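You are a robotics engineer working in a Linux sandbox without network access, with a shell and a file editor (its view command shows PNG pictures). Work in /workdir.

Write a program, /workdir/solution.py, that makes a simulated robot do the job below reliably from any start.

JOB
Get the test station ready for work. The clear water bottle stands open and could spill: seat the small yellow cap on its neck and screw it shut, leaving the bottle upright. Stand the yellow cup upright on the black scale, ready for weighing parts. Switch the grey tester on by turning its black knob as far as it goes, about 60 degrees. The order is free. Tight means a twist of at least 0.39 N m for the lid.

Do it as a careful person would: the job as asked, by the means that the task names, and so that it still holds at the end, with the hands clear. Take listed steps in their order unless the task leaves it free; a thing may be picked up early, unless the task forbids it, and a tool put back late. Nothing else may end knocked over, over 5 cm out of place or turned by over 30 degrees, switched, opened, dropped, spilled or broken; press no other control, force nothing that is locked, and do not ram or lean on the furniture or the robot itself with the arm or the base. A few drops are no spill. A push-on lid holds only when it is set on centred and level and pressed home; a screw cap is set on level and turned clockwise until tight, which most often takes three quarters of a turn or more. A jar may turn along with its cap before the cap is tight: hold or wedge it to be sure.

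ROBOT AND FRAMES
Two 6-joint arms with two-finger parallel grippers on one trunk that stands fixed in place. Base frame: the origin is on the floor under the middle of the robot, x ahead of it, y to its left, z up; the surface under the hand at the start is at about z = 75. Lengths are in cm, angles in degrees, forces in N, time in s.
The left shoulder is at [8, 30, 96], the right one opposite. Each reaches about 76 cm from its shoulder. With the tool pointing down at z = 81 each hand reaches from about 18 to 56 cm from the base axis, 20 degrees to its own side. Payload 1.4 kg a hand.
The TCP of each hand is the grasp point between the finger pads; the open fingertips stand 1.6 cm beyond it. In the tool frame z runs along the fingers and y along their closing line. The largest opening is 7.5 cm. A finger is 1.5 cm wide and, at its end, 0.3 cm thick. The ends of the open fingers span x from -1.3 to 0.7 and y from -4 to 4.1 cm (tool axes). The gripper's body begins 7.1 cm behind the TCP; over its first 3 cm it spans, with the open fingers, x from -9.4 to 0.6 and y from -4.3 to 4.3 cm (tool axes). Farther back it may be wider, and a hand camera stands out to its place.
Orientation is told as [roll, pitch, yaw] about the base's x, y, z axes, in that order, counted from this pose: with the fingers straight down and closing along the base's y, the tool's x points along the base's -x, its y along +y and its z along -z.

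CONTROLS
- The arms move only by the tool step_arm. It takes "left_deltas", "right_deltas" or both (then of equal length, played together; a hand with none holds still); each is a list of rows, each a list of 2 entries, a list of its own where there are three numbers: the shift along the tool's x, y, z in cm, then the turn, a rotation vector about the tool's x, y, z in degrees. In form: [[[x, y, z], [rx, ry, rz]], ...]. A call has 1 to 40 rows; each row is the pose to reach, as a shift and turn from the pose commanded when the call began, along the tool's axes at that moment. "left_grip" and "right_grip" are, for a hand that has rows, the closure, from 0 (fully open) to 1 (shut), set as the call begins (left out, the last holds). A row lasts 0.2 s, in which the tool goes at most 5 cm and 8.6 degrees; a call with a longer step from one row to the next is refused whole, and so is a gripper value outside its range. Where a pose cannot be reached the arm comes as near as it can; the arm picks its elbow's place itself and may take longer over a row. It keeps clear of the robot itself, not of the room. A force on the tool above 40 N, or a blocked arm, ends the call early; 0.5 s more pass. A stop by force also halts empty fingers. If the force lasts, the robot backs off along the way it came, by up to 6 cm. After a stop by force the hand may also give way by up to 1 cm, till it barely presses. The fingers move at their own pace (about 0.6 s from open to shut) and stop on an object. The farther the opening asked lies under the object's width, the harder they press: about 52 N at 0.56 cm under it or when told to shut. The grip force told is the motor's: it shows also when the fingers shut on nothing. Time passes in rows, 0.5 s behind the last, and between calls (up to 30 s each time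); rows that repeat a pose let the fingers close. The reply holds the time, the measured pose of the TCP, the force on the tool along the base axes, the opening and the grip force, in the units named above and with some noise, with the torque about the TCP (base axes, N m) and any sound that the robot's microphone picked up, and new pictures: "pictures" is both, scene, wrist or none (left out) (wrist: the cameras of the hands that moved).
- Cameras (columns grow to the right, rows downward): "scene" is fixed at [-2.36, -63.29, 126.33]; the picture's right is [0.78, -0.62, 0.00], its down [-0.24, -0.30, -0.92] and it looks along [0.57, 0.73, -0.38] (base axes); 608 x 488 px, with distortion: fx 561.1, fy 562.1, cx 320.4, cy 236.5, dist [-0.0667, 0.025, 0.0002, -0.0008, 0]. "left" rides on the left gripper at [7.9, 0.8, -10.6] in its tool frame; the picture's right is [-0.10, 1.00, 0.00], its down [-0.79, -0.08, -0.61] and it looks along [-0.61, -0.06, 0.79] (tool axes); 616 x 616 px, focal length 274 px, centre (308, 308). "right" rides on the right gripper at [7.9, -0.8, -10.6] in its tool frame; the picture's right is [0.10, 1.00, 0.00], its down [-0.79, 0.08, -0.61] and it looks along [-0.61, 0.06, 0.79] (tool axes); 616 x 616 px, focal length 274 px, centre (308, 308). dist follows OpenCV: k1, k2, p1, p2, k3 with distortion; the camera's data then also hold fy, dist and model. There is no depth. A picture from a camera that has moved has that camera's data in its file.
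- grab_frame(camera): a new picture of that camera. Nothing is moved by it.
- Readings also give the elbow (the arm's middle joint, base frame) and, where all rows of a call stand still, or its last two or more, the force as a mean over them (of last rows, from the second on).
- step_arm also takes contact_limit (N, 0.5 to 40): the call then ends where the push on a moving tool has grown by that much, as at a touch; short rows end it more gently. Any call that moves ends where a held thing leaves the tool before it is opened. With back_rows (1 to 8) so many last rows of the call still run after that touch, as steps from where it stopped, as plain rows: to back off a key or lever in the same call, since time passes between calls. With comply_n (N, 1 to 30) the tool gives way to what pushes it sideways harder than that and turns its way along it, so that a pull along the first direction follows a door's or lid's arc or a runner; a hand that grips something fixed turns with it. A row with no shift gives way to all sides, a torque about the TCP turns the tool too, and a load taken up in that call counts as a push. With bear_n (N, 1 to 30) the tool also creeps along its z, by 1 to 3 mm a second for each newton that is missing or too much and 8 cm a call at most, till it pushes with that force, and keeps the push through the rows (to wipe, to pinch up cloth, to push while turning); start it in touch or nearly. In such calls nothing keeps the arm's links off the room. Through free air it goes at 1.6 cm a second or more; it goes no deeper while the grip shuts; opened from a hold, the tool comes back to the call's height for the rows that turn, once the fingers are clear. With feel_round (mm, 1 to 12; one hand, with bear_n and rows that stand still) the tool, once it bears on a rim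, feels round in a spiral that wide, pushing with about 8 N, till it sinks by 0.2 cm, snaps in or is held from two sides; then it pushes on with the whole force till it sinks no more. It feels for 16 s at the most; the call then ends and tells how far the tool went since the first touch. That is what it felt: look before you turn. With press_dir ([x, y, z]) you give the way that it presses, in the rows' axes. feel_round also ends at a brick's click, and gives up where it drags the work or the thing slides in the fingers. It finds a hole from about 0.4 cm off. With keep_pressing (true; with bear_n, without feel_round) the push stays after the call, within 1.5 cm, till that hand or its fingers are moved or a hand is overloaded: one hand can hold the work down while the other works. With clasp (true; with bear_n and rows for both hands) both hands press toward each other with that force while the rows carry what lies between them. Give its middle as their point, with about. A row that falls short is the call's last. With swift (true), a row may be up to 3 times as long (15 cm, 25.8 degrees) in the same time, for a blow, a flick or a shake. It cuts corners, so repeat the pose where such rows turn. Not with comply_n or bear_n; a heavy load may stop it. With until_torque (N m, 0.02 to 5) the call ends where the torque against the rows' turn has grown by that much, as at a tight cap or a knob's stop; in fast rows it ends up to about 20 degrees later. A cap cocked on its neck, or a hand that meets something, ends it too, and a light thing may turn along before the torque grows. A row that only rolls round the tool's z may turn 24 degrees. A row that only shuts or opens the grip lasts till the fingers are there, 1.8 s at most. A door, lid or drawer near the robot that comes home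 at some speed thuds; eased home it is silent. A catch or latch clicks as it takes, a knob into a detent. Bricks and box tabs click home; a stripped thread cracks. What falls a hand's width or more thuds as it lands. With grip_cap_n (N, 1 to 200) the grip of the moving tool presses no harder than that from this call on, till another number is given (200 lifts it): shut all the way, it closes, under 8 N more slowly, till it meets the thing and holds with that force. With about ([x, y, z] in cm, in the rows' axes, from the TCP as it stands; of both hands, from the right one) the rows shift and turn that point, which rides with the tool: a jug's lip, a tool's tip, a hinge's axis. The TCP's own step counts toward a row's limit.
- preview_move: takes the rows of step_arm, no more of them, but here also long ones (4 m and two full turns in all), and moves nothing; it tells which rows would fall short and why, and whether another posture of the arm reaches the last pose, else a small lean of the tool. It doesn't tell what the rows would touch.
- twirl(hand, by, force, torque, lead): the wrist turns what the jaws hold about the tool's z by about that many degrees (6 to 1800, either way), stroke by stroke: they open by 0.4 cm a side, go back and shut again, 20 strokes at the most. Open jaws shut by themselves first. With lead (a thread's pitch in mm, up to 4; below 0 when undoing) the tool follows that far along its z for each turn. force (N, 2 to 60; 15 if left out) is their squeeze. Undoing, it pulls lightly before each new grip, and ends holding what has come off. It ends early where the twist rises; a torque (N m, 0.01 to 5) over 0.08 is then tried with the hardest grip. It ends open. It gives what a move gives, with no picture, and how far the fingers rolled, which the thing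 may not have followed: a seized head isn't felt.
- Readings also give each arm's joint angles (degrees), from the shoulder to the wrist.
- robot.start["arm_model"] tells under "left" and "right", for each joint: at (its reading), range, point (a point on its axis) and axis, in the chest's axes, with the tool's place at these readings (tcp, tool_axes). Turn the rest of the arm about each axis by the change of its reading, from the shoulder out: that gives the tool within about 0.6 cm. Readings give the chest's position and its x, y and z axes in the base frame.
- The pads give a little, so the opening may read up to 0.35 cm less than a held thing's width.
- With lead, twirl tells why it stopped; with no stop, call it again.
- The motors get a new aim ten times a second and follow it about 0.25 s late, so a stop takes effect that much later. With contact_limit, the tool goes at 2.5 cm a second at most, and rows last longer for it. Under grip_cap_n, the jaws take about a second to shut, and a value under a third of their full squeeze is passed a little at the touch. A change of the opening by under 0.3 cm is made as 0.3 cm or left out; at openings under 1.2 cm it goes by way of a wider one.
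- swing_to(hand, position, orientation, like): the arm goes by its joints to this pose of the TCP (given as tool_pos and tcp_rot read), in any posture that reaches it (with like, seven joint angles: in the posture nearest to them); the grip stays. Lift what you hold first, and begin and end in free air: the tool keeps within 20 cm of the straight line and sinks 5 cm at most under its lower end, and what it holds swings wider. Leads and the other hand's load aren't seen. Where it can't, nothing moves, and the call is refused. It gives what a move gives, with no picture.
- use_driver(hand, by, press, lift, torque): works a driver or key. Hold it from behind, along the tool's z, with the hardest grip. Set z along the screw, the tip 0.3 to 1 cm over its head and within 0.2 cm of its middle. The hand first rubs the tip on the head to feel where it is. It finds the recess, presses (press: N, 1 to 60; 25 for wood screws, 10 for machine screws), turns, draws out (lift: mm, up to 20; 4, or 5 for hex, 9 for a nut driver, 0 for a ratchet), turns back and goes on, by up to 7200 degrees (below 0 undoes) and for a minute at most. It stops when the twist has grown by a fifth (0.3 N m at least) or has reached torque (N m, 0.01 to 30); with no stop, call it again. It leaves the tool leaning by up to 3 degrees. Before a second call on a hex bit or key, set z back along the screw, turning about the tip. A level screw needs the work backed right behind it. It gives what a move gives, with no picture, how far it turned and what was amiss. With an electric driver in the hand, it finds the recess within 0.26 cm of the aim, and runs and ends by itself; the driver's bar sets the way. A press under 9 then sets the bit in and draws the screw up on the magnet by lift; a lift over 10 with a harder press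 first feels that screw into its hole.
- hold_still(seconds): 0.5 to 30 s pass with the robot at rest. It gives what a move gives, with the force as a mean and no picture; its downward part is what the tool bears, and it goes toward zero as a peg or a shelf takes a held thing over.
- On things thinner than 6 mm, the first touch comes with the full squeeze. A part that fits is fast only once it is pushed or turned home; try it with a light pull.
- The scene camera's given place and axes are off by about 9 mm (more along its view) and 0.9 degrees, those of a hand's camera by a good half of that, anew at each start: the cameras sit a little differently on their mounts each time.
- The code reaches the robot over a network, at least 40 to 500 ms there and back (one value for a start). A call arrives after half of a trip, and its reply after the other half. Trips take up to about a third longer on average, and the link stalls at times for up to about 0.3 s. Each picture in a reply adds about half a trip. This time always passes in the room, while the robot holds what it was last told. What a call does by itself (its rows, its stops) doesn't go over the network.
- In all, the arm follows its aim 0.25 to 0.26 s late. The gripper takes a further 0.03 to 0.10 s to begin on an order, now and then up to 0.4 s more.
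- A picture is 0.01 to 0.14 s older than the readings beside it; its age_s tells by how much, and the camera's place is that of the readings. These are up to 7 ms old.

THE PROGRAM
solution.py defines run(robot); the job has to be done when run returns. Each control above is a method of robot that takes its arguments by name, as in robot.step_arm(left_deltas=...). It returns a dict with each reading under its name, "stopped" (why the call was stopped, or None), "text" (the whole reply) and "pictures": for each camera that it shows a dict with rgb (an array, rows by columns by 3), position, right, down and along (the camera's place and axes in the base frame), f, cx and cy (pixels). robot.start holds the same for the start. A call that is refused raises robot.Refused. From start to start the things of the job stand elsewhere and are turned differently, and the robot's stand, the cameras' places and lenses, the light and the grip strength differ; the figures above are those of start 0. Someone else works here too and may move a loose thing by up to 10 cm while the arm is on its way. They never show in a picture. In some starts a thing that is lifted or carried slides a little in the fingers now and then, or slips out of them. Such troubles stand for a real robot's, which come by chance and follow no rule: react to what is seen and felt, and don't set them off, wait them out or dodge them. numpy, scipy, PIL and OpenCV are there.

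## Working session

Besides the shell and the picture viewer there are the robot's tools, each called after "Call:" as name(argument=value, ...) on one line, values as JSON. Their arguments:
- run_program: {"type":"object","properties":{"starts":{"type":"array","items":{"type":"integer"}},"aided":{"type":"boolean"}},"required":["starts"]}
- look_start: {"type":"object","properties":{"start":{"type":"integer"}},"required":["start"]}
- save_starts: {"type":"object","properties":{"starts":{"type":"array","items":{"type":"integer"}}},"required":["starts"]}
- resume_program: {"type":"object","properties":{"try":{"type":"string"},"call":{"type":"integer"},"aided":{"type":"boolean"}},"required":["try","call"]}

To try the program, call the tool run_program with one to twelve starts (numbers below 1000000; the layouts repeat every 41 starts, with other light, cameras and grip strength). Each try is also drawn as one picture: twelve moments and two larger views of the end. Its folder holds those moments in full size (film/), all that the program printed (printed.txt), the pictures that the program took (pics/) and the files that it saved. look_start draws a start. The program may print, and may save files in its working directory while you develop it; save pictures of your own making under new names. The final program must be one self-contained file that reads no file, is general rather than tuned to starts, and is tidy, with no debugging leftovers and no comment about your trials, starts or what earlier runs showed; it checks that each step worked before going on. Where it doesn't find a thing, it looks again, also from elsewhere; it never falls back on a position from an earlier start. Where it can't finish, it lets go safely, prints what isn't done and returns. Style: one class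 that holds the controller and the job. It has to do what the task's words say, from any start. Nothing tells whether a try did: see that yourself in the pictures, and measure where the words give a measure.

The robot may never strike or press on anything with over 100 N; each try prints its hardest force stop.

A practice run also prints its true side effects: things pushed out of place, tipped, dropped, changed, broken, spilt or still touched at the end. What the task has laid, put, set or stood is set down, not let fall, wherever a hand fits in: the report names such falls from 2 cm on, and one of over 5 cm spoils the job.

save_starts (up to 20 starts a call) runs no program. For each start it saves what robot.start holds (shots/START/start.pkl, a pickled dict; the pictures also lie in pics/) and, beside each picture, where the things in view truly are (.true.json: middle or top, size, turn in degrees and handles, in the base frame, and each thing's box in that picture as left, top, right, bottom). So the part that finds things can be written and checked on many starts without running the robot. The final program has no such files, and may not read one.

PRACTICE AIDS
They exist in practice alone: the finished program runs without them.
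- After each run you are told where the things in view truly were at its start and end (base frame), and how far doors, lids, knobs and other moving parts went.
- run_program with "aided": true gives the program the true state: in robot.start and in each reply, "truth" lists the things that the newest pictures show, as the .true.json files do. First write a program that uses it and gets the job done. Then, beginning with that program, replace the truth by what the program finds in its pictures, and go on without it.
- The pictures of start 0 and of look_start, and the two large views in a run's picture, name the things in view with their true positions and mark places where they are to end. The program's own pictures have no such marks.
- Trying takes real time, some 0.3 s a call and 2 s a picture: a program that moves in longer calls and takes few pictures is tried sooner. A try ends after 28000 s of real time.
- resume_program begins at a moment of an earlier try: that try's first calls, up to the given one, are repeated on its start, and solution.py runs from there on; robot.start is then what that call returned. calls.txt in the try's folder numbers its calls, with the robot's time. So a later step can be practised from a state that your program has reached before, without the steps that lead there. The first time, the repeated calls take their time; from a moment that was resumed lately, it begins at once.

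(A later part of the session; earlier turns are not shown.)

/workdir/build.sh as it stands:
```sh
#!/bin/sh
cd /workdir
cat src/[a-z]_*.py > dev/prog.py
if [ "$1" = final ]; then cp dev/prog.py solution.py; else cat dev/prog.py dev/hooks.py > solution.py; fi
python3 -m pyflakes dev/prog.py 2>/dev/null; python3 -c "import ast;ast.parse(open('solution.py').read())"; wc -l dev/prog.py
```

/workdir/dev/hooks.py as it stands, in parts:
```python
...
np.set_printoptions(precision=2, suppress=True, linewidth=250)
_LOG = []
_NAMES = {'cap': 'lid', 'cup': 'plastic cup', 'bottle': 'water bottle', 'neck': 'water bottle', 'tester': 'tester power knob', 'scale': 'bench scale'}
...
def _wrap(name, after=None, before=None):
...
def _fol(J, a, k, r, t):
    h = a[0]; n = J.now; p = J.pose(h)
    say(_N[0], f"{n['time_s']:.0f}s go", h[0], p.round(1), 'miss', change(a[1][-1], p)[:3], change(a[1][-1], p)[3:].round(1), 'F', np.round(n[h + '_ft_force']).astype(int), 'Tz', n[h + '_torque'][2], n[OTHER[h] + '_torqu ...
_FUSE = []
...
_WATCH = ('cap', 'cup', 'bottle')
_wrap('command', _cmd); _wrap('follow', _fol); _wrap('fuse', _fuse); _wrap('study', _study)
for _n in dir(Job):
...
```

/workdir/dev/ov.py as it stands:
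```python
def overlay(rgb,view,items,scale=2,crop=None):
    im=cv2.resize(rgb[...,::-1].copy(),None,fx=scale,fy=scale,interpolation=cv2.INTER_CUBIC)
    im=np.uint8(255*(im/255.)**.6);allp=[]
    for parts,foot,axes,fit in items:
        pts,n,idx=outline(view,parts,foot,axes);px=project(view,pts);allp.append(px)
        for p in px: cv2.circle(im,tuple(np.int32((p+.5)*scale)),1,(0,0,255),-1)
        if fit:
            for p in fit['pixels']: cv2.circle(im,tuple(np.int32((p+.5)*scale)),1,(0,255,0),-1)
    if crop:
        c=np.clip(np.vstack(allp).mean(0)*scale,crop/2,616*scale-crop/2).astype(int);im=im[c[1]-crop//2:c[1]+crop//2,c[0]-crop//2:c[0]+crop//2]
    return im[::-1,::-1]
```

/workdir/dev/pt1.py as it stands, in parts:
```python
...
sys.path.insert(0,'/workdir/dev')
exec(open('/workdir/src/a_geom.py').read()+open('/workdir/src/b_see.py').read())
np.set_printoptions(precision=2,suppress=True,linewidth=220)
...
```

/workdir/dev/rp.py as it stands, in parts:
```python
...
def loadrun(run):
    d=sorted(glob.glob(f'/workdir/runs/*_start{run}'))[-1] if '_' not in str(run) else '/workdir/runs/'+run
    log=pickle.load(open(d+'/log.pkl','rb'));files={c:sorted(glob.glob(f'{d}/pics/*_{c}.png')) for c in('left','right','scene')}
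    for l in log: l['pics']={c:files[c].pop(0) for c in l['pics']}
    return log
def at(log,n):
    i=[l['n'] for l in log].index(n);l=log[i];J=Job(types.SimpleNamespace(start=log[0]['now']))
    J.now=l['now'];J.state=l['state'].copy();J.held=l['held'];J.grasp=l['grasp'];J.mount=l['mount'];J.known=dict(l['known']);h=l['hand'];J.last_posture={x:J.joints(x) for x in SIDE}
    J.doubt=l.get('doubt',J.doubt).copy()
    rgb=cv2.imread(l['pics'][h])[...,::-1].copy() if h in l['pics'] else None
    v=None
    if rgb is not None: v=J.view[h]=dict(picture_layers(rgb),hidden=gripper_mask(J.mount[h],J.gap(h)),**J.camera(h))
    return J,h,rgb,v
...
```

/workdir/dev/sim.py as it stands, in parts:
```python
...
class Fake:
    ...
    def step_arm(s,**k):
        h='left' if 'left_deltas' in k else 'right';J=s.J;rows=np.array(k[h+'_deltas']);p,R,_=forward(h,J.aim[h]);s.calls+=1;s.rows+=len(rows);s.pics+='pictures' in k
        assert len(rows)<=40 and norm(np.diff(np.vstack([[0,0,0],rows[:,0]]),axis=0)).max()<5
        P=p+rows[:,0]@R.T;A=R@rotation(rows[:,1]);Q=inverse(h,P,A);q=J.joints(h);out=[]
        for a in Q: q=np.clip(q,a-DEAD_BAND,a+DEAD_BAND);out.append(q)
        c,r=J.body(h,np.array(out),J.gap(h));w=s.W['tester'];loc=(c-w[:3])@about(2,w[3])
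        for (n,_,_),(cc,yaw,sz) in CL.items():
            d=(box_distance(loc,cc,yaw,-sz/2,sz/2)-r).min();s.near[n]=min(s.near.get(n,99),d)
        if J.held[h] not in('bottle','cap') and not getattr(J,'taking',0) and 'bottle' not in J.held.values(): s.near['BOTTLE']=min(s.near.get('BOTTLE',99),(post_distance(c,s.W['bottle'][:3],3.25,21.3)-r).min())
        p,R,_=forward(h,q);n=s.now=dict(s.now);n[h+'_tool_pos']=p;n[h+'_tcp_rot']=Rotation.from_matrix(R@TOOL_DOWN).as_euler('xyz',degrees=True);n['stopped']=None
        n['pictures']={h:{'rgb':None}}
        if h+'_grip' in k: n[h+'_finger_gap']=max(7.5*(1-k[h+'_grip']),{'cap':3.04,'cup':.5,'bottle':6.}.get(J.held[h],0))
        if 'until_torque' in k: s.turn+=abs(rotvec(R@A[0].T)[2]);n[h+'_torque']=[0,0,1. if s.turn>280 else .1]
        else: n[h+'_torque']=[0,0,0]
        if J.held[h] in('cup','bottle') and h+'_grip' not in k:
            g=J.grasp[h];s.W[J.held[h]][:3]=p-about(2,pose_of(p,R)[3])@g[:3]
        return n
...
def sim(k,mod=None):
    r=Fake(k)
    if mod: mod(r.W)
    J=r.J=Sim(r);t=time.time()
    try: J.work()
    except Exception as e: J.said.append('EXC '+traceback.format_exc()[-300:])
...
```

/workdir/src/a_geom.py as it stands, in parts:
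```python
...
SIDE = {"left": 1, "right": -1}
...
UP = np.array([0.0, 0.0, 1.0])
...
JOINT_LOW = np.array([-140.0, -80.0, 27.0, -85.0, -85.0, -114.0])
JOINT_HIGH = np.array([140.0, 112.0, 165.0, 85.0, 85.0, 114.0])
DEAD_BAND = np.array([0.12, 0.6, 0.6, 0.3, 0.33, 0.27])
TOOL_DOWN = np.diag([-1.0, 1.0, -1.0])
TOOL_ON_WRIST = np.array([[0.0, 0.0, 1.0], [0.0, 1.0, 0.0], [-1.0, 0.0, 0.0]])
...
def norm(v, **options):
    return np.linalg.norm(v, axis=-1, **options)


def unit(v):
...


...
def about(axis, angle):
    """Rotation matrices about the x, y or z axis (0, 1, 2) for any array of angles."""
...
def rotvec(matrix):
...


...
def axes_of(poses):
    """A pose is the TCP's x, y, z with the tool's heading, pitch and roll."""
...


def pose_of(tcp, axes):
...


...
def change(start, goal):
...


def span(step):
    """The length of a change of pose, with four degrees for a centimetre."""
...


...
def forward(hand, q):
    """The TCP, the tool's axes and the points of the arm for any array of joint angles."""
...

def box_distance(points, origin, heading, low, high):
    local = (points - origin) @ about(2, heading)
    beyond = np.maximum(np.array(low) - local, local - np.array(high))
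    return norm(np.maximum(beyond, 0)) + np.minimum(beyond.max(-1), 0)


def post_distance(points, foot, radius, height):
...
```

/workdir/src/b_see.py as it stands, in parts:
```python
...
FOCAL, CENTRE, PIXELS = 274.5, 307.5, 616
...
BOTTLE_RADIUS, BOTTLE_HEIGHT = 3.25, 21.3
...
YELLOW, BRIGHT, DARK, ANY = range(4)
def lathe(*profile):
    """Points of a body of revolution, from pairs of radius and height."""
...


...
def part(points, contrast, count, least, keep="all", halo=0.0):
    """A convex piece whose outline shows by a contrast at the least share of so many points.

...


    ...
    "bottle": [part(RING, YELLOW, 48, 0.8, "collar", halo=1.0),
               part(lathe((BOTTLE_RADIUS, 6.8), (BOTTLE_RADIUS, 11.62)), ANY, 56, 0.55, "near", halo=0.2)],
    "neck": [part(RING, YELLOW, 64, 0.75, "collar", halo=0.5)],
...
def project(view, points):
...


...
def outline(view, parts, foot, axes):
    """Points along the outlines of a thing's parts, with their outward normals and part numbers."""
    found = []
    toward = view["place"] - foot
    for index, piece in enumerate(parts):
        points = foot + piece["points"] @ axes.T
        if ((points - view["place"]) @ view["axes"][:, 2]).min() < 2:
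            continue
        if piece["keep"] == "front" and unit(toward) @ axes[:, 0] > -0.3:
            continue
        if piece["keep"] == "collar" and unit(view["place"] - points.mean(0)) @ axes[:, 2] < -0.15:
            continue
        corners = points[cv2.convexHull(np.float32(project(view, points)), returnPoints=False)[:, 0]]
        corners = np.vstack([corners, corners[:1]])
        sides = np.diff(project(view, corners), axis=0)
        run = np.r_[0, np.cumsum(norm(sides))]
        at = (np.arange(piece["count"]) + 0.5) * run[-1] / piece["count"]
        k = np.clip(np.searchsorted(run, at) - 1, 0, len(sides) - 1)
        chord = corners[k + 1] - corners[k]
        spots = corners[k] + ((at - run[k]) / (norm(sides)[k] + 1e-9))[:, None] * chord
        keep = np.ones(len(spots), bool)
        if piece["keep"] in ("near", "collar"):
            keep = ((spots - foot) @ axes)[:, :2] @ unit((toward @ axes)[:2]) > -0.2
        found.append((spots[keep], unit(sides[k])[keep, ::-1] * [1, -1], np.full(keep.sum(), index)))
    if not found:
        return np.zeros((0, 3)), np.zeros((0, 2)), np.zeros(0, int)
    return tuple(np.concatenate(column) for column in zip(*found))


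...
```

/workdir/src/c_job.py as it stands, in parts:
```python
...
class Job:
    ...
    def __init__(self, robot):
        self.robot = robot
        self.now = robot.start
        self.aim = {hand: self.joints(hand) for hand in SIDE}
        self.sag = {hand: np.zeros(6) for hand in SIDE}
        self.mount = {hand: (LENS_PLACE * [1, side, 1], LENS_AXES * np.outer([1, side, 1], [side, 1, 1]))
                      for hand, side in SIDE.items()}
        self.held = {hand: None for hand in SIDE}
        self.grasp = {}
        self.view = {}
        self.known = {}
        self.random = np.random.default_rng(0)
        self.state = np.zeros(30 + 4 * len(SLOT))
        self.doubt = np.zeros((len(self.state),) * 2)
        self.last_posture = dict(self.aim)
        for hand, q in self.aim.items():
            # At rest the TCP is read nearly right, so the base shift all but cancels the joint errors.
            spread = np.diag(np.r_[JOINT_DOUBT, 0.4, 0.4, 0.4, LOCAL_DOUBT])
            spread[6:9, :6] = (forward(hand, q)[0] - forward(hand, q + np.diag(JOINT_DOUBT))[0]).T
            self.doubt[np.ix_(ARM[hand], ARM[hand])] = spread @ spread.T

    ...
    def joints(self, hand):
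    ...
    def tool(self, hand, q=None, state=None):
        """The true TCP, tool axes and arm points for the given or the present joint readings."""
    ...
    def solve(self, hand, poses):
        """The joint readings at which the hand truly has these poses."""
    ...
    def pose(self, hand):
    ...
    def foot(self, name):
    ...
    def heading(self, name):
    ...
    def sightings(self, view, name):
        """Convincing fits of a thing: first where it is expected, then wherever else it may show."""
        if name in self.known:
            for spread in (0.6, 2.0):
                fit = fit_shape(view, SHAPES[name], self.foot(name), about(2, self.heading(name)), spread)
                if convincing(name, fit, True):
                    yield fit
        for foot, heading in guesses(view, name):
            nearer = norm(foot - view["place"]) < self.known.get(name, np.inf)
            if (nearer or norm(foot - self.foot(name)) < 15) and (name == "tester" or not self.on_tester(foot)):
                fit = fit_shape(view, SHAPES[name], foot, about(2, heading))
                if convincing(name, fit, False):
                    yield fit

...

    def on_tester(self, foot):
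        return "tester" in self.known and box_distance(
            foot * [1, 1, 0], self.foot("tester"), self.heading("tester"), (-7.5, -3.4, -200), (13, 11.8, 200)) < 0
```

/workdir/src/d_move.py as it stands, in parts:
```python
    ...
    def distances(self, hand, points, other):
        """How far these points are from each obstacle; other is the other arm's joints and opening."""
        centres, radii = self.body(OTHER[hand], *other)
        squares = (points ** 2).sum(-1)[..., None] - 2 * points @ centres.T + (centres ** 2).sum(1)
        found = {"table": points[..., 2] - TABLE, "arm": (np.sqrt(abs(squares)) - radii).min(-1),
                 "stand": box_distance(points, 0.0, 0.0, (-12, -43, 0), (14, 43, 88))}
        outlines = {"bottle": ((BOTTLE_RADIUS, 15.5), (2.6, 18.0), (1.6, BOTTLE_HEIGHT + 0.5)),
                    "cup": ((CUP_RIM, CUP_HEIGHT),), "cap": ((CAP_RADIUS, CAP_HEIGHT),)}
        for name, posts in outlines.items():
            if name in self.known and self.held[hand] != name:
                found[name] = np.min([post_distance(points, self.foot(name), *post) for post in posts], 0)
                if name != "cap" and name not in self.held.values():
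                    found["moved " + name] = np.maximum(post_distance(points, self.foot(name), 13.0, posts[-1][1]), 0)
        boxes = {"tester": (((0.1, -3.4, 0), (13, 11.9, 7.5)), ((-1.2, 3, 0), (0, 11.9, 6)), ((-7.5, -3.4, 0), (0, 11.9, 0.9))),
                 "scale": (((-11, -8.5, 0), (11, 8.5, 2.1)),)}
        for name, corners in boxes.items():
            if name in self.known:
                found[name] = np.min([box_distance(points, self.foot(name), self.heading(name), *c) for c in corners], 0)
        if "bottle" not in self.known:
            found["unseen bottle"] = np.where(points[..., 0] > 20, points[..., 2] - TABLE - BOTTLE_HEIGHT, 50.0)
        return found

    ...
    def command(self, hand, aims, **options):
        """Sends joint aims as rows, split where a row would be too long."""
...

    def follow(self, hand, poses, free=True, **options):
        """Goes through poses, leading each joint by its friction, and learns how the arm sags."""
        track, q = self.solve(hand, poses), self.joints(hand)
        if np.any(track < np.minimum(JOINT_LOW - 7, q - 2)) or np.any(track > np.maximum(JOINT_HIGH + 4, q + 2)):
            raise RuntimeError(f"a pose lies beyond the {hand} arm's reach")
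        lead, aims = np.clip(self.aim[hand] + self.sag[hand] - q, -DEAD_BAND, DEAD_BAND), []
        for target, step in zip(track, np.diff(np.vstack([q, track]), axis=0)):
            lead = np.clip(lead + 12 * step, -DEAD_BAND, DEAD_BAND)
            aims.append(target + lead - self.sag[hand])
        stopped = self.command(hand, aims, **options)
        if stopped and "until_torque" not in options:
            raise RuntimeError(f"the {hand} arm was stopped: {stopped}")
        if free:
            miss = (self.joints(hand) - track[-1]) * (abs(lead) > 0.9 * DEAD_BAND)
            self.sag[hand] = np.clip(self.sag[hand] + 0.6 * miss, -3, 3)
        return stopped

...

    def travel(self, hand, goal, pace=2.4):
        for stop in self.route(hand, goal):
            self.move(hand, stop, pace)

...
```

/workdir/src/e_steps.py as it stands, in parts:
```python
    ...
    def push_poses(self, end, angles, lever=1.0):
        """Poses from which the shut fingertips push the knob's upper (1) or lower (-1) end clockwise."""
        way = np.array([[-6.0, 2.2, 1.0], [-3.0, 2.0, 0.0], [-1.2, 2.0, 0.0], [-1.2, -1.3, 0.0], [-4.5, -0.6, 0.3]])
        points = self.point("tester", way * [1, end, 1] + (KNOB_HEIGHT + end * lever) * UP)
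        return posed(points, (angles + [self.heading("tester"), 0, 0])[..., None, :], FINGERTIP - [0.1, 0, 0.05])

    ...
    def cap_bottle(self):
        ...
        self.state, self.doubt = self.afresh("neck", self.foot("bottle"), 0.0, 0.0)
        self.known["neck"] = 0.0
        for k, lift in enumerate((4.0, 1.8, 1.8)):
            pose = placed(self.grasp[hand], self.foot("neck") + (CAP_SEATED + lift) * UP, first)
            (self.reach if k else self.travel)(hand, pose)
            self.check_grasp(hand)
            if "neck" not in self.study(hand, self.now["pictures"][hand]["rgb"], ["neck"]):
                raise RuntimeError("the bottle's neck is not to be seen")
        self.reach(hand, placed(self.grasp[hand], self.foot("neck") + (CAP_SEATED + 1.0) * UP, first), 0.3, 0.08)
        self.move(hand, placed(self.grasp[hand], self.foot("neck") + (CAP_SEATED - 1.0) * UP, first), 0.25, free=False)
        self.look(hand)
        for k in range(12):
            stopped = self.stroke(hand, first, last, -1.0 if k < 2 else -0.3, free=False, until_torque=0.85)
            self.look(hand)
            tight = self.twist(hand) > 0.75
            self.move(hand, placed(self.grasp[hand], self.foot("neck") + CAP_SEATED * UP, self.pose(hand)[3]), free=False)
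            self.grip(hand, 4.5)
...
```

```bash
cd /workdir; python3 - <<'E'
s=open('/workdir/src/b_see.py').read()
s=s.replace('''part(lathe((BOTTLE_RADIUS, 6.8), (BOTTLE_RADIUS, 11.62)), ANY, 56, 0.55, "near", halo=0.2)],''','''part(lathe((BOTTLE_RADIUS, 6.9), (BOTTLE_RADIUS, 11.3)), ANY, 64, 0.55, "sides", halo=0.2),
               part(lathe((BOTTLE_RADIUS, 6.78)), ANY, 24, 0.4, "near")],''')
s=s.replace('''[:2]) > -0.2
''','''[:2]) > -0.2
        elif piece["keep"] == "sides":
            keep = abs(unit(chord) @ axes[:, 2]) > 0.9
''')
open('/workdir/src/b_see.py','w').write(s)

s=open('/workdir/src/a_geom.py').read()
s=s.replace('''DEAD_BAND = np.array([0.12, 0.6, 0.6, 0.3, 0.33, 0.27])
''','')
s=s.replace('''def box_distance(''','''def dead_band(q):
    """How far each joint trails its aim; the shoulder's friction grows with the arm's reach."""
    tcp, _, (shoulder, elbow, _, wrist, _) = forward("left", q)
    load = norm((elbow + 1.5 * wrist + 0.5 * tcp - 3 * shoulder)[:2]) / 150
    return np.array([0.18, max(0.45, 1.5 * load - 0.2), 0.5, 0.3, 0.32, 0.29])


def box_distance(''')
open('/workdir/src/a_geom.py','w').write(s)

s=open('/workdir/src/c_job.py').read()
s=s.replace('self.sag = {hand: np.zeros(6) for hand in SIDE}','self.trim = {hand: np.zeros((2, 6)) for hand in SIDE}')
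s=s.replace('''            nearer = norm(foot''','''            nearer = norm(foot''')
s=s.replace('''            if (nearer or norm(foot - self.foot(name)) < 15) and (name == "tester" or not self.on_tester(foot)):
''','''            if (nearer or norm(foot - self.foot(name)) < 15) and self.believable(view, name, foot):
''')
s=s.replace('''        if name in self.known:
            for spread''','''        if name in self.known and self.believable(view, name, self.foot(name)):
            for spread''')
a=s.index('    def on_tester(')
s=s[:a]+'''    def believable(self, view, name, foot):
        """Nothing stands on the tester, and a cap seen through the bottle is not where it seems."""
        if name == "cap" and "bottle" in self.known:
            sight = np.linspace(view["place"], foot + UP, 40)
            if post_distance(sight, self.foot("bottle"), BOTTLE_RADIUS, 17.0).min() < 1.0:
                return False
        return name == "tester" or "tester" not in self.known or box_distance(
            foot * [1, 1, 0], self.foot("tester"), self.heading("tester"), (-7.5, -3.4, -200), (13, 11.8, 200)) > 0
'''
open('/workdir/src/c_job.py','w').write(s)

s=open('/workdir/src/d_move.py').read()
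a=s.index('    def follow('); b=s.index('    def travel(')
s=s[:a]+'''    def drive(self, hand, track, free=True, **options):
        """Goes through joint readings, leading each joint by its friction, which a free move teaches anew."""
        q = self.joints(hand)
        if np.any(track < np.minimum(JOINT_LOW - 7, q - 2)) or np.any(track > np.maximum(JOINT_HIGH + 4, q + 2)):
            raise RuntimeError(f"a pose lies beyond the {hand} arm's reach")
        self.trim[hand] *= np.exp(-norm(track[-1] - q) / 80)
        lead, way, aims = self.aim[hand] - q, np.zeros(6), []
        for target, step in zip(track, np.diff(np.vstack([q, track]), axis=0)):
            low, high = np.outer([-1, 1], dead_band(target)) + self.trim[hand]
            way = np.clip(way + 12 * step, -1, 1)
            lead = np.clip(lead + 6 * step * (high - low), low, high)
            aims.append(target + lead)
        stopped = self.command(hand, aims, **options)
        if stopped and "until_torque" not in options:
            raise RuntimeError(f"the {hand} arm was stopped: {stopped}")
        if free:
            miss = np.clip(self.joints(hand) - track[-1], -0.8, 0.8) * (abs(way) > 0.99)
            self.trim[hand] -= miss * (0.4 + np.outer([-0.2, 0.2], way))
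        self.way = way
        return stopped

    def follow(self, hand, poses, **options):
        return self.drive(hand, self.solve(hand, poses), **options)

    def move(self, hand, goal, pace=1.0, **options):
        """Goes straight to a pose, easing in and out, by about pace centimetres a row."""
        start = self.pose(hand)
        step = change(start, goal)
        t = np.linspace(0, 1, int(span(step * [1, 1, 1, 2, 2, 2]) / pace) + 4)[1:, None]
        self.follow(hand, start + step * (t * t * (3 - 2 * t) + np.sin(t * np.pi / 2)) / 2, **options)

    def reach(self, hand, goal, pace=0.6, within=0.15):
        """Goes straight to a pose and makes up for what is missed, chiefly with the joints that stick least."""
        self.move(hand, goal, pace)
        for _ in range(3):
            q = self.joints(hand)
            tcp, axes, _ = self.tool(hand, np.vstack([q, q + np.eye(6)]))
            misses = np.c_[tcp - goal[:3], 0.07 * rotvec(axes @ axes_of(goal).T)]
            if norm(misses[0]) < within:
                return
            slope, damping = misses[1:] - misses[0], np.diag([0.05, 0.45, 0.3, 0.05, 0.05, 0.05]) ** 2
            step = -np.linalg.solve(slope @ slope.T + damping, slope @ misses[0])
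            self.drive(hand, q + np.outer([0.5, 1, 1], step * (abs(step) > 0.07)))

'''+s[b:]
open('/workdir/src/d_move.py','w').write(s)

s=open('/workdir/src/e_steps.py').read()
s=s.replace("[-4.5, -0.6, 0.3]])","[-4.5, -0.6, 0.7]])")
s=s.replace("first), 0.3, 0.08)","first), 0.3, 0.12)")
open('/workdir/src/e_steps.py','w').write(s)

s=open('/workdir/dev/hooks.py').read()
s=s.replace('''    h = a[0]; n = J.now; p = J.pose(h)
''','''    h = a[0]; n = J.now; p = J.pose(h); a = (h, [pose_of(*J.tool(h, a[1][-1])[:2])], len(a[1]))
    if k.get('free', True): _LOG[-1]['dirn'] = np.sign(J.way) * (abs(J.way) > .99); _LOG[-1]['rows'] = a[2]
''').replace("_wrap('follow', _fol)","_wrap('drive', _fol)")
open('/workdir/dev/hooks.py','w').write(s)
s=open('/workdir/dev/sim.py').read()
s=s.replace("a-DEAD_BAND,a+DEAD_BAND","a-dead_band(a),a+dead_band(a)")
open('/workdir/dev/sim.py','w').write(s)
E
./build.sh; export OMP_NUM_THREADS=1; python3 dev/sim.py 2;  python3 dev/pt2.py v runs/018_* runs/007_start2+runs/008_start2 | grep -v ^runs | grep -o 'bottle\[[^c]*c[0-9]*' | uniq -w14 | tr '\n' ' ' | sed 's/bottle//g'
```

```text
1151 dev/prog.py
2 Kr-1[30 55 80] cup:r p35 h40 s-1 bottle:r p85 h41 cap:l p42 h-27 tw -15..-80 off 0.0 | c138 r843 p31 10s 
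[1. .9 .8]c3 [1. 1. .8]c4 [1. .8 .8]c4 [1. .9 .8]c2 [1. 1. .7]c6 [1. .9 .8]c3 [1. 1. .8]c1 [.9 .8 .5]c10 [. .8 .6]c11 [.9 1. .8]c1 [1. 1. .8]c3 [. .9 .7]c10 [.9 .9 .8]c11 [. .8 1. ]c1 [1. .8 .6]c10 [. .9 .9]c10 [.9 .9 .7]c11 [1. .9 .7]c4 [1. .8 .8]c5 [.9 1. .9]c6 [1. .8 .8]c4 [1. .9 .7]c3 [1. 1. .]c22 [1. .9 .7]c5 [.9 .9 .5]c9 [1. .9 .7]c4 [.9 .9 .5]c10 [1. .9 .7]c3 [1. 1. .9]c9 [1. .8 .8]c8 [1. 1. .6]c5 [1. .9 .8]c5 [1. .8 .6]c2 [.9 .9 .6]c6 [.9 .8 .6]c3 [. .9 .5]c12 [1. 1. .7]c4 [. .9 .5]c3 [1. .8 .8]c14 [1. .9 .8]c4 [.8 1. .5]c7 [.9 1. . ]c5 [. .7 .8]c17 [. 1. .6]c6 [. .7 .6]c4 
```

Call:
run_program(starts=[43], aided=true)

```text
start 43: the program ran to its end; ended at 313 s after 134 calls; force stops 0; side effects: none; picture: runs/020_start43/film.png
truly, at the start (base frame, cm): plastic cup middle [30.3, -9.5, 80.0], turned -174.0 degrees; bench scale pan top [62.8, -23.2, 76.8], turned -135.0 degrees; tester power knob middle [74.2, -6.6, 79.0], turned to 0.0 degrees (shut 0.0, open 60.0); water bottle middle [50.5, 8.8, 85.6], turned -18.0 degrees; batch card middle [33.9, -32.5, 75.1], turned -131.0 degrees; rubber stamp middle [43.8, -39.6, 78.9], turned -125.0 degrees; test switch lever middle [42.5, -21.2, 75.3], turned to -0.0 degrees (shut 0.0, open 16.0); marker pen middle [49.5, -32.5, 75.9], turned -50.0 degrees; test switch middle [43.5, -20.2, 75.3], turned -135.0 degrees; bench scale tare button middle [51.5, -19.7, 76.9], slid to -0.0 (shut 0.0, open 0.2); sponge middle [38.2, -49.5, 76.6]; ink pad middle [25.3, -42.6, 75.8], turned -135.0 degrees; bench scale middle [61.5, -21.9, 75.9], turned -135.0 degrees; switch wire middle [54.2, -10.7, 75.1]; switch wire middle [52.9, -9.4, 75.1]; lid middle [62.9, 20.5, 75.6], turned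 -135.0 degrees
truly, at the end (base frame, cm): plastic cup middle [63.3, -23.2, 81.8], turned 153.0 degrees; bench scale pan top [62.8, -23.2, 76.8], turned -135.0 degrees; tester power knob middle [74.2, -6.6, 79.0], turned to 60.0 degrees (shut 0.0, open 60.0); water bottle middle [50.0, 8.4, 85.6], turned -37.0 degrees; ink pad middle [25.3, -42.6, 75.8], turned -135.0 degrees; batch card middle [33.9, -32.5, 75.1], turned -131.0 degrees; rubber stamp middle [43.8, -39.6, 78.9], turned -125.0 degrees; sponge middle [38.2, -49.5, 76.6]; pliers middle [24.0, -54.0, 75.8], turned -40.0 degrees; marker pen middle [49.5, -32.5, 75.9], turned -50.0 degrees; test switch lever middle [42.5, -21.2, 75.3], turned to -0.0 degrees (shut 0.0, open 16.0); test switch middle [43.5, -20.2, 75.3], turned -135.0 degrees; lid middle [50.0, 8.4, 96.0], turned -109.0 degrees; bench scale tare button middle [51.5, -19.7, 76.9], slid to -0.0 (shut 0.0, open 0.2); parts bin middle [49.1, -66.1, 81.2], turned -135.0 degrees; parts bin middle [61.9, -53.4, 81.2], turned -135.0 degrees
truly, parts that move: tester power knob turns from 0 (shut) to 60 (open) degrees: 0 at the start, 0 to 60 on the way, 60 at the end; test switch lever turns from 0 (shut) to 16 (open) degrees: -0 at the start, -0 to -0 on the way, -0 at the end; bench scale tare button slides from 0 (shut) to 2 (open) mm: -0 at the start, -0 to -0 on the way, -0 at the end; tenth switch lever turns from 0 (shut) to 16 (open) degrees: -0 at the start, -0 to -0 on the way, -0 at the end
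```

```bash
cd /workdir; sed -i 's/^_LOG = \[\]/_LOG = []/' dev/hooks.py; sed -n '/== cap_bottle/,$p' runs/020_start43/log.txt | sed 's/ | tester.*bottle/ | bottle/; s/ | tester.* cap/ | cap/' | cut -c1-190
```

```text
== cap_bottle
65 158s grip r 7.5 -> 7.49 0.1
== take right bottle [0. 0. 11. 0. 85. 0.] 41.13123246713463
65  route 0.4s 2 
66 162s go r [48.1 -15.8 97.3 36.5 64.  11.3] miss [-0.07 0.01 -0.11] [-0.1 -0.1 0.1] F [4 0 0] Tz 0.0 0.06 gap 7.49 
67 165s go r [43.  2.3 89. 41.1 85.1 0.1] miss [0.1  0.1 -0.03] [-0.  0.1 0.1] F [0 -1 4] Tz 0.08 0.05 gap 7.49 
68  look r bottle[-0.03 0.02] | bottle:0.0:6 bottle:0.0:8
69 169s go r [46.4 5.2 86.4 41. 85.  0. ] miss [0.11 -0.03 -0.05] [-0.1 -0.  0. ] F [-3 -3 3] Tz 0.05 0.03 gap 7.49 
70  look r bottle[-0.04 0.02] | bottle:0.0:3 bottle:0.0:3
71 174s go r [50.4 8.8 86. 41.3 85.1 0.1] miss [-0.04 -0.01 -0.01] [0.1 0.1 0.1] F [-4 -3 2] Tz 0.01 0.03 gap 7.49 
72 176s grip r 0.0 -> 6.05 33.0
73 177s grip l 5.3 -> 5.33 0.0
== take left cap [-0.65 0.  1.78 0.  42.  0. ] -27.39381190130233
73  route 0.1s 1 
74 183s go l [60.8 21.7 83.5 -27.5 41.4 -0.3] miss [-0.19 0.12 -0.32] [-0.1 -0.6 -0.3] F [0 -1 1] Tz 0.11 0.02 gap 5.33 
75  look l cap[0.19 0.03] tester[0.19 0.01] scale[61.6 -21.9] | cap:1.0:13
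   true bottle [50.5, 8.8, 85.7] -19.0 0 
76 187s go l [62.5 20.9 79.2 -27.6 41.7 -0.2] miss [-0.03 0.02 -0.11] [-0.3 -0.3 -0.2] F [-6 1 2] Tz 0.01 0.03 gap 5.33 
77  look l cap[0.26 0. ] cup[0.18 -0.04] tester[0.22 -0.04] | cap:1.0:14
   true bottle [50.5, 8.8, 85.7] -19.0 0 
78 190s go l [62.5 20.7 76.8 -27.2 41.8  0.1] miss [-0.04 -0.06 0.01] [0.2 -0.2 0.1] F [3 0 2] Tz -0.04 0.04 gap 5.33 
79 192s grip l 0.0 -> 3.07 26.1
80 195s go l [62.6 20.7 80.7 -26.9 42.1  0.4] miss [0.  -0.02 -0.05] [0.1 0.2 0.1] F [0 1 -3] Tz -0.03 0.02 gap 3.07 
81  look l cup[0.2 -0.1] tester[0.24 -0.08] | tester:0.8:12 tester:0.8:13 cup:0.9:3 cup:0.9:14
   true cap [62.9, 20.5, 79.6] -135.0 0 
   true bottle [50.5, 8.8, 85.7] -19.0 0 
81  grasp cap sup [0.88] [0.6] centre [0.22 0.  1.24] was [0.27 0.07 1.29] true [0.45 -0.1  1.11] turn [0.2 0.6 0.1]
81  route 0.8s 3 
82 200s go l [53.2 16.9 103.6 -31.5 46.  9.5] miss [-0.02 0.09 -0.08] [0.1 -0.2 0.3] F [-1 1 -3] Tz 0.0 0.02 gap 3.05 
83 202s go l [46.8  9.7 105.8 -17.  37.  3.9] miss [0.16 -0.01 -0.04] [-0.2 -0.1 -0.4] F [-5 4 -4] Tz -0.06 0.05 gap 3.05 
84 204s go l [50.  8.8 101.3 -15.3 41.3  0.3] miss [0.  -0.01 -0.17] [0.1 -0.5 0.2] F [1 -2 2] Tz -0.08 0.0 gap 3.05 
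85  look l cup[0.21 -0.08] | cup:1.0:4 cup:1.0:9
   true cap [50.2, 8.5, 99.8] -118.0 3 
   true bottle [50.5, 8.8, 85.7] -19.0 0 
85  grasp cap sup [0.92] [0.65] centre [0.41 -0.  1.46] was [0.27 0.07 1.29] true [0.71 -0.14 1.28] turn [-0.1 -1.2 -0.1]
85  look l neck[0.2 0.1] | neck:1.0:11 neck:1.0:11
   true cap [50.2, 8.5, 99.8] -118.0 3 
   true bottle [50.5, 8.8, 85.7] -19.0 0 
86 208s go l [50.  9.  99.2 -15.5 41.7 -0.2] miss [-0.07 -0.02 -0.09] [-0. -0.1 -0.3] F [5 -4 2] Tz -0.03 -0.01 gap 3.05 
87  look l tester[0.22 -0.07] | tester:0.7:6 tester:0.7:7
   true cap [50.2, 8.8, 97.8] -117.0 3 
   true bottle [50.5, 8.8, 85.7] -19.0 0 
87  grasp cap sup [0.92] [0.65] centre [0.43 0.  1.42] was [0.27 0.07 1.29] true [0.73 -0.1  1.16] turn [0.3 -0.9 0.2]
87  look l neck[0.21 0.1 ] | neck:0.9:8 neck:0.9:8
   true cap [50.2, 8.8, 97.8] -117.0 3 
   true bottle [50.5, 8.8, 85.7] -19.0 0 
88 211s go l [50.1  9.1 99.2 -15.5 42.1  0.1] miss [0.  0.05 -0.02] [-0.  0.3 0.1] F [3 -2 0] Tz 0.02 0.05 gap 3.05 
89  look l |
   true cap [50.3, 8.9, 97.8] -117.0 3 
   true bottle [50.5, 8.8, 85.7] -19.0 0 
89  grasp cap sup [0.92] [0.65] centre [0.42 0.  1.44] was [0.27 0.07 1.29] true [0.76 -0.1  1.24] turn [0.1 -1.1 0.2]
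89  look l neck[0.19 0.11] | neck:1.0:6 neck:1.0:6
   true cap [50.3, 8.9, 97.8] -117.0 3 
   true bottle [50.5, 8.8, 85.7] -19.0 0 
90 214s go l [50.  8.9 98.5 -15.5 42.  0.1] miss [-0.07 -0.09 0.07] [-0.  0.2 0.1] F [0 0 1] Tz -0.06 0.07 gap 3.05 
91 216s go l [50.  9.1 98.5 -15.5 42.1 -0.2] miss [-0.02 0.03 -0.02] [-0.1 0. -0.2] F [0 0 1] Tz -0.06 -0.01 gap 3.05 
92 218s go l [50.3  8.9 97.8 -15.8 43.5 -0.5] miss [0.25 -0.15 1.3 ] [-0.3 1.7 -0.6] F [2 -2 6] Tz 0.04 0.06 gap 3.05 
93  look l tester[0.21 -0.07] | tester:0.7:5 tester:0.7:5
   true cap [50.6, 8.7, 96.4] -117.0 5 
   true bottle [50.6, 8.8, 85.7] -19.0 0 
94 224s go l [50.9  9.2 97.8 -79.3 43.6  2.1] miss [0.32 -0.32 1.32] [1.2 1.9 2. ] F [-12  2 -1] Tz 0.08 -0.12 gap 3.05 
95  look l tester[0.23 -0.06] | tester:0.8:7 tester:0.8:9
   true cap [50.6, 8.7, 96.4] 178.0 4 
   true bottle [50.6, 8.8, 85.7] -19.0 0 
96 227s go l [50.6  9.2 97.7 -78.9 42.7  0.8] miss [0.1 -0.38 0.28] [0.2 1. 0.7] F [-4 1 0] Tz -0.12 0.04 gap 3.05 
97 228s grip l 4.5 -> 4.54 0.0
98 231s go l [50.1  9.1 97.5 -15.3 41.7  0.3] miss [0.09 0.05 0. ] [0.1 -0.  0.3] F [-7 5 -3] Tz -0.06 -0.02 gap 4.54 
99 233s grip l 0.0 -> 3.05 52.6
100 236s go l [50.6  9.3 97.4 -79.1 43.  0.7] miss [0.13 -0.2  0.95] [1.4 1.2 0.6] F [-5 1 1] Tz 0.07 -0.08 gap 3.05 
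101  look l tester[0.23 -0.06] | tester:0.7:8 tester:0.7:14
   true cap [50.5, 8.8, 96.2] 115.0 0 
   true bottle [50.6, 8.8, 85.7] -19.0 0 
102 239s go l [50.6  9.2 97.5 -79.4 42.5 -0.1] miss [0.11 -0.3 -0. ] [-0.4 0.8 -0.1] F [4 0 2] Tz -0.04 0.04 gap 3.05 
103 240s grip l 4.5 -> 4.44 0.0
104 243s go l [50.1  9.1 97.4 -15.3 41.8  0.1] miss [0.03 0.07 -0.02] [0.1 0. 0. ] F [-8 6 -3] Tz -0.05 0.0 gap 4.44 
105 245s grip l 0.0 -> 3.05 51.9
106 249s go l [50.6  9.5 97.3 -79.7 42.  0.4] miss [0.13 -0.07 0.18] [0.8 0.2 0.4] F [0 0 1] Tz 0.08 -0.05 gap 3.05 
107  look l tester[0.23 -0.06] | tester:0.8:6 tester:0.8:7
   true cap [50.5, 8.8, 96.2] 51.0 0 
   true bottle [50.6, 8.8, 85.7] -19.0 0 
108 251s go l [50.6  9.5 97.4 -79.6 42.  0.3] miss [0.07 -0.06 -0.08] [0.2 0.2 0.3] F [7 -1 2] Tz -0.08 0.03 gap 3.05 
109 252s grip l 4.5 -> 4.54 0.1
110 256s go l [50.1  9.1 97.5 -15.1 41.8  0.4] miss [0.05 0.06 0.05] [0.4 0. 0.4] F [-6 4 -3] Tz -0.06 0.02 gap 4.54 
111 257s grip l 0.0 -> 3.05 52.4
112 261s go l [50.7  9.4 97.5 -79.8 42.  0.1] miss [0.16 -0.09 0.29] [0.7 0.2 0.1] F [-10  1 -1] Tz 0.12 0.02 gap 3.05 
113  look l tester[0.23 -0.06] | tester:0.8:5 tester:0.8:7
   true cap [50.5, 8.9, 96.1] -13.0 0 
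   true bottle [50.6, 8.9, 85.7] -19.0 0 
114 264s go l [50.6  9.5 97.5 -79.7 41.9  0.1] miss [0.11 -0.03 0.03] [0.1 0.2 0. ] F [6 -1 1] Tz 0.03 -0.04 gap 3.05 
115 265s grip l 4.5 -> 4.54 0.0
116 268s go l [50.1  9.1 97.4 -15.5 41.9  0.1] miss [0.06 0.04 -0.03] [-0.1 0.1 0. ] F [-3 2 -2] Tz -0.13 0.02 gap 4.54 
117 269s grip l 0.0 -> 3.02 51.6
118 273s go l [50.7  9.4 97.4 -79.5 42.3 -0.7] miss [0.16 -0.1  0.22] [1.  0.5 -0.8] F [-6 -1 0] Tz 0.41 -0.27 gap 3.02 
119  look l tester[0.24 -0.06] | tester:0.8:5 tester:0.8:6
   true cap [50.5, 8.9, 96.0] -76.0 0 
   true bottle [50.6, 8.9, 85.7] -19.0 0 
120 276s go l [50.5  9.3 97.4 -79.5 42.2 -0.4] miss [0.01 -0.27 -0.02] [0.2 0.5 -0.5] F [6 -2 1] Tz 0.06 -0.11 gap 3.02 
121 277s grip l 4.5 -> 4.54 0.1
122 280s go l [50.  9.  97.4 -15.3 41.6  0.2] miss [0.02 0.03 -0.06] [0.2 -0.2 0.1] F [-6 4 -2] Tz -0.08 -0.06 gap 4.54 
123 281s grip l 0.0 -> 3.05 51.7
124 285s go l [50.5  9.8 97.5 -79.2 41.6 -2.9] miss [0.02 0.26 0.3 ] [1.3 -0.2 -3. ] F [-3 -1 1] Tz 0.92 -0.85 gap 3.05 
125  look l tester[0.24 -0.06] | tester:0.8:5 tester:0.8:11
   true cap [50.6, 8.6, 96.1] -111.0 2 
   true bottle [50.3, 8.6, 85.7] -38.0 2 
126 288s go l [50.3  9.8 97.5 -78.3 41.8 -2.2] miss [-0.18 0.22 0.01] [0.7 -0. -2.3] F [7 -1 1] Tz 0.45 -0.56 gap 3.05 
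127 289s grip l 4.5 -> 4.54 0.0
128 291s go l [50.3  9.7 101.4 -79.1 41.5 -0.3] miss [0.01 0.02 -0.28] [-0.1 -0.1 -0.1] F [-10  2 -4] Tz 0.02 -0.11 gap 4.54 
129  look l cup[0.2 -0.09] tester[0.24 -0.06] | tester:0.8:5 tester:0.8:8 cup:0.8:4 cup:0.8:5
   true bottle [50.2, 8.6, 85.7] -37.0 2 
129  route 0.5s 2 
130 295s go l [46.7 11.3 104.4 -78.  45.7  6.6] miss [-0.22 0.02 -0.79] [-1.1 -0.6 -1.3] F [2 -1 -3] Tz 0.07 -0.09 gap 4.54 
131 301s go l [30.  38. 104.3 15.2 25.7 -0. ] miss [0.01 -0.01 0.34] [0.2 0.7 -0. ] F [1 -1 1] Tz 0.0 -0.06 gap 4.54 
132 302s grip r 7.5 -> 7.49 0.1
133 306s go r [43.2 2.2 88.5 40.4 84.4 -0. ] miss [-0.04 -0.04 -0.24] [0.1 -0.3 0. ] F [2 2 -2] Tz -0.02 -0.01 gap 7.49 
133  route 0.1s 1 
134 313s go r [30.1 -38. 103.9 -14.5 25.  0.3] miss [0.09 0.04 -0.12] [0.5 -0.  0.3] F [-2 2 -2] Tz -0.05 -0.02 gap 7.49 
cpu 23 calls 134
```

```bash
cd /workdir; cat > /tmp/t.py <<'E'
exec(open('/workdir/dev/rp.py').read())
log=loadrun('019_start43');J,h,rgb,v=at(log,28)
for px in ((373,146),(340,258)):
    ray=v['axes']@np.r_[(np.array(px)-CENTRE)/FOCAL,1];A=about(2,J.heading('tester'));o=(v['place']-J.foot('tester'))@A;d=ray@A
    print(o+d*(-.3-o[0])/d[0])
E
python3 /tmp/t.py; sed -i 's/((-1.2, 3, 0), (0, 11.9, 6))/((-0.9, 6.4, 3), (0, 8.4, 5))/' src/d_move.py; ./build.sh; export OMP_NUM_THREADS=1; (python3 dev/sim.py $(seq 0 2 40) > /tmp/a.txt &  python3 dev/sim.py $(seq 1 2 39) > /tmp/b.txt; wait); cat /tmp/a.txt /tmp/b.txt | sed 's/| c[0-9]* r[0-9]* p[0-9]*//; s/off 0.0//; s/bottle:/B/; s/cup:/C/; s/ p85//'
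```

```text
[-0.3   8.52  3.62]
[-0.3   0.46  4.25]
1151 dev/prog.py
no arm reaches the knob
0 Cr p35 h38 s1 Br h54 cap:l p42 h-69 tw 5..-45   8s 
2 Kr-1[30 55 80] Cr p35 h40 s-1 Br h41 cap:l p42 h-27 tw -15..-80   10s 
no arm reaches the knob
4 Cr p35 h34 s1 Br h48 cap:l p42 h-86 tw -0..-65   7s 
6 Kr-1[30 60 80] Cr p35 h33 s-1 Br h30 cap:l p42 h-33 tw -23..-88   10s 
8 Kr-1[30 60 80] Cr p45 h35 s-1 Br h42 cap:l p42 h-51 tw -8..-73   13s 
10 Kl1[-25  60 -90] Cr p62 h14 s-1 Br h71 cap:l p42 h-2 tw 15..-50   11s 
12 Kr-1[35 55 90] Cr p35 h32 s1 Br h39 cap:l p42 h-39 tw -2..-67   12s BOTTLE=1.5
14 Kr-1[30 60 80] Cr p45 h22 s-1 Br h42 cap:l p42 h-51 tw -16..-81   11s 
16 Kr-1[30 60 80] Cr p35 h53 s-1 Br h38 cap:l p30 h46 tw -3..-68   13s 
the right arm finds no clear way
18 Kr-1[35 55 90] Cr p35 h39 s1 Br h36 cap:l p42 h-21 tw -14..-79   11s 
20 Kr-1[30 55 80] Cr p35 h43 s1 Br h38 cap:l p42 h-21 tw -16..-81   11s BOTTLE=1.9
22 Kr-1[25 50 80] Cr p35 h22 s-1 Br h15 cap:l p42 h-52 tw -27..-92   10s 
24 Kr1[ -5  55 -90] Cr p25 h-16 s1 Bl h-59 cap:r p42 h55 tw 62..-3   11s 
the bottle is out of reach
26 Kr-1[30 65 80] Cr p35 h23 s1   8s 
no arm reaches the knob
28 Cr p35 h44 s1 Br h35 cap:l p42 h-15 tw -10..-75   10s 
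the bottle is out of reach
30 Kr-1[30 55 80] Cr p35 h31 s1   7s 
the bottle is out of reach
32 Kr-1[30 60 80] Cr p35 h37 s1   6s 
34 Kl1[-15  65 -90] Cr p74 h18 s-1 Br h77 cap:l p42 h-14 tw -48..-113 off 2.5  8s 
36 Kr-1[30 60 80] Cr p35 h32 s1 Br h43 cap:l p42 h-63 tw -14..-79   10s 
38 Kr-1[30 55 80] Cr p35 h25 s-1 Br h77 cap:l p42 h-22 tw -43..-108   9s 
40 Kr-1[30 60 80] Cr p35 h34 s-1 Br h69 cap:l p42 h-21 tw 14..-51   9s 
no arm reaches the knob
1 Cr p35 h44 s1 Br h47 cap:l p42 h-80 tw -2..-67   9s 
3 Kr-1[30 60 80] Cr p35 h23 s1 Br h44 cap:l p42 h-45 tw -10..-75   10s 
no arm reaches the knob
5 Cr p35 h31 s-1 Br h45 cap:l p42 h-18 tw -1..-51   8s 
7 Kr-1[30 55 80] Cr p35 h31 s-1 Br h67 cap:l p42 h-15 tw 8..-57   9s 
9 Kr-1[35 55 90] Cr p35 h29 s-1 Br h56 cap:l p42 h-9 tw -1..-66   12s BOTTLE=2.8
11 Kr-1[25 50 80] Cr p45 h11 s-1 Br h57 cap:l p42 h-86 tw -1..-66   10s BOTTLE=2.6
13 Kr-1[30 60 80] Cr p35 h48 s1 Br h49 cap:l p42 h-63 tw -5..-70   11s 
15 Kr-1[30 55 80] Cr p45 h44 s1 Br h67 cap:l p42 h-38 tw 10..-55   10s 
the left arm finds no clear way
17 Kr-1[30 60 80] Cr p35 h49 s1 Br h57 cap:l p42 h58   12s 
no arm reaches the knob
19 Cr p35 h33 s1 Br h36 cap:l p42 h-69 tw 8..-52   9s 
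21 Kr-1[30 60 80] Cr p35 h28 s1 Br h34 cap:l p42 h-69 tw -9..-74   11s 
no arm reaches the knob
23 Cr p35 h28 s-1 Br h38 cap:l p42 h-39 tw -2..-67   9s 
25 Kr-1[25 55 80] Cr p35 h27 s1 Br h39 cap:l p42 h-64 tw -16..-81   10s 
27 Kr-1[30 55 80] Cr p35 h38 s1 Br h41 cap:l p42 h-51 tw -4..-69   12s 
29 Kl1[-15  65 -90] Cr p55 h30 s-1 Br h104 cap:l p42 h-22 tw -40..-105   8s 
31 Kr-1[25 55 80] Cr p35 h26 s-1 Br h65 cap:l p42 h-64 tw 8..-57   10s 
33 Kl1[-20  65 -90] Cr p62 h58 s-1 Bl h-73 cap:r p42 h90 tw 46..-19   8s 
the bottle is out of reach
35 Kr-1[30 60 80] Cr p35 h18 s1   6s 
37 Kr-1[35 55 90] Cr p35 h45 s1 Br h62 cap:l p42 h-9 tw 7..-58   9s 
39 Kr-1[30 60 80] Cr p35 h29 s-1 Br h70 cap:l p42 h-21 tw 14..-51   10s 
```

```bash
cd /workdir; cat > /tmp/t.py <<'E'
exec(open('/workdir/dev/rp.py').read())
log=loadrun('020_start43');ims=[]
for n in (77,81,89,93,95,101,125,129):
    J,h,rgb,v=at(log,n);c=project(v,J.foot('bottle')+21*UP if n>85 else J.tool(h)[0]+J.tool(h)[1]@[0,0,1.5]);S=2.2
    M=np.array([[-S,0,180+S*c[0]],[0,-S,180+S*c[1]]]);im=cv2.warpAffine(np.uint8(255*(rgb[...,::-1]/255.)**.7),M,(360,360),flags=cv2.INTER_CUBIC);cv2.putText(im,str(n),(5,20),0,.7,(0,0,255),2);ims.append(im)
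cv2.imwrite('/tmp/m.png',np.vstack([np.hstack(ims[:4]),np.hstack(ims[4:])]))
E
python3 /tmp/t.py
```

```text
(no output)
```

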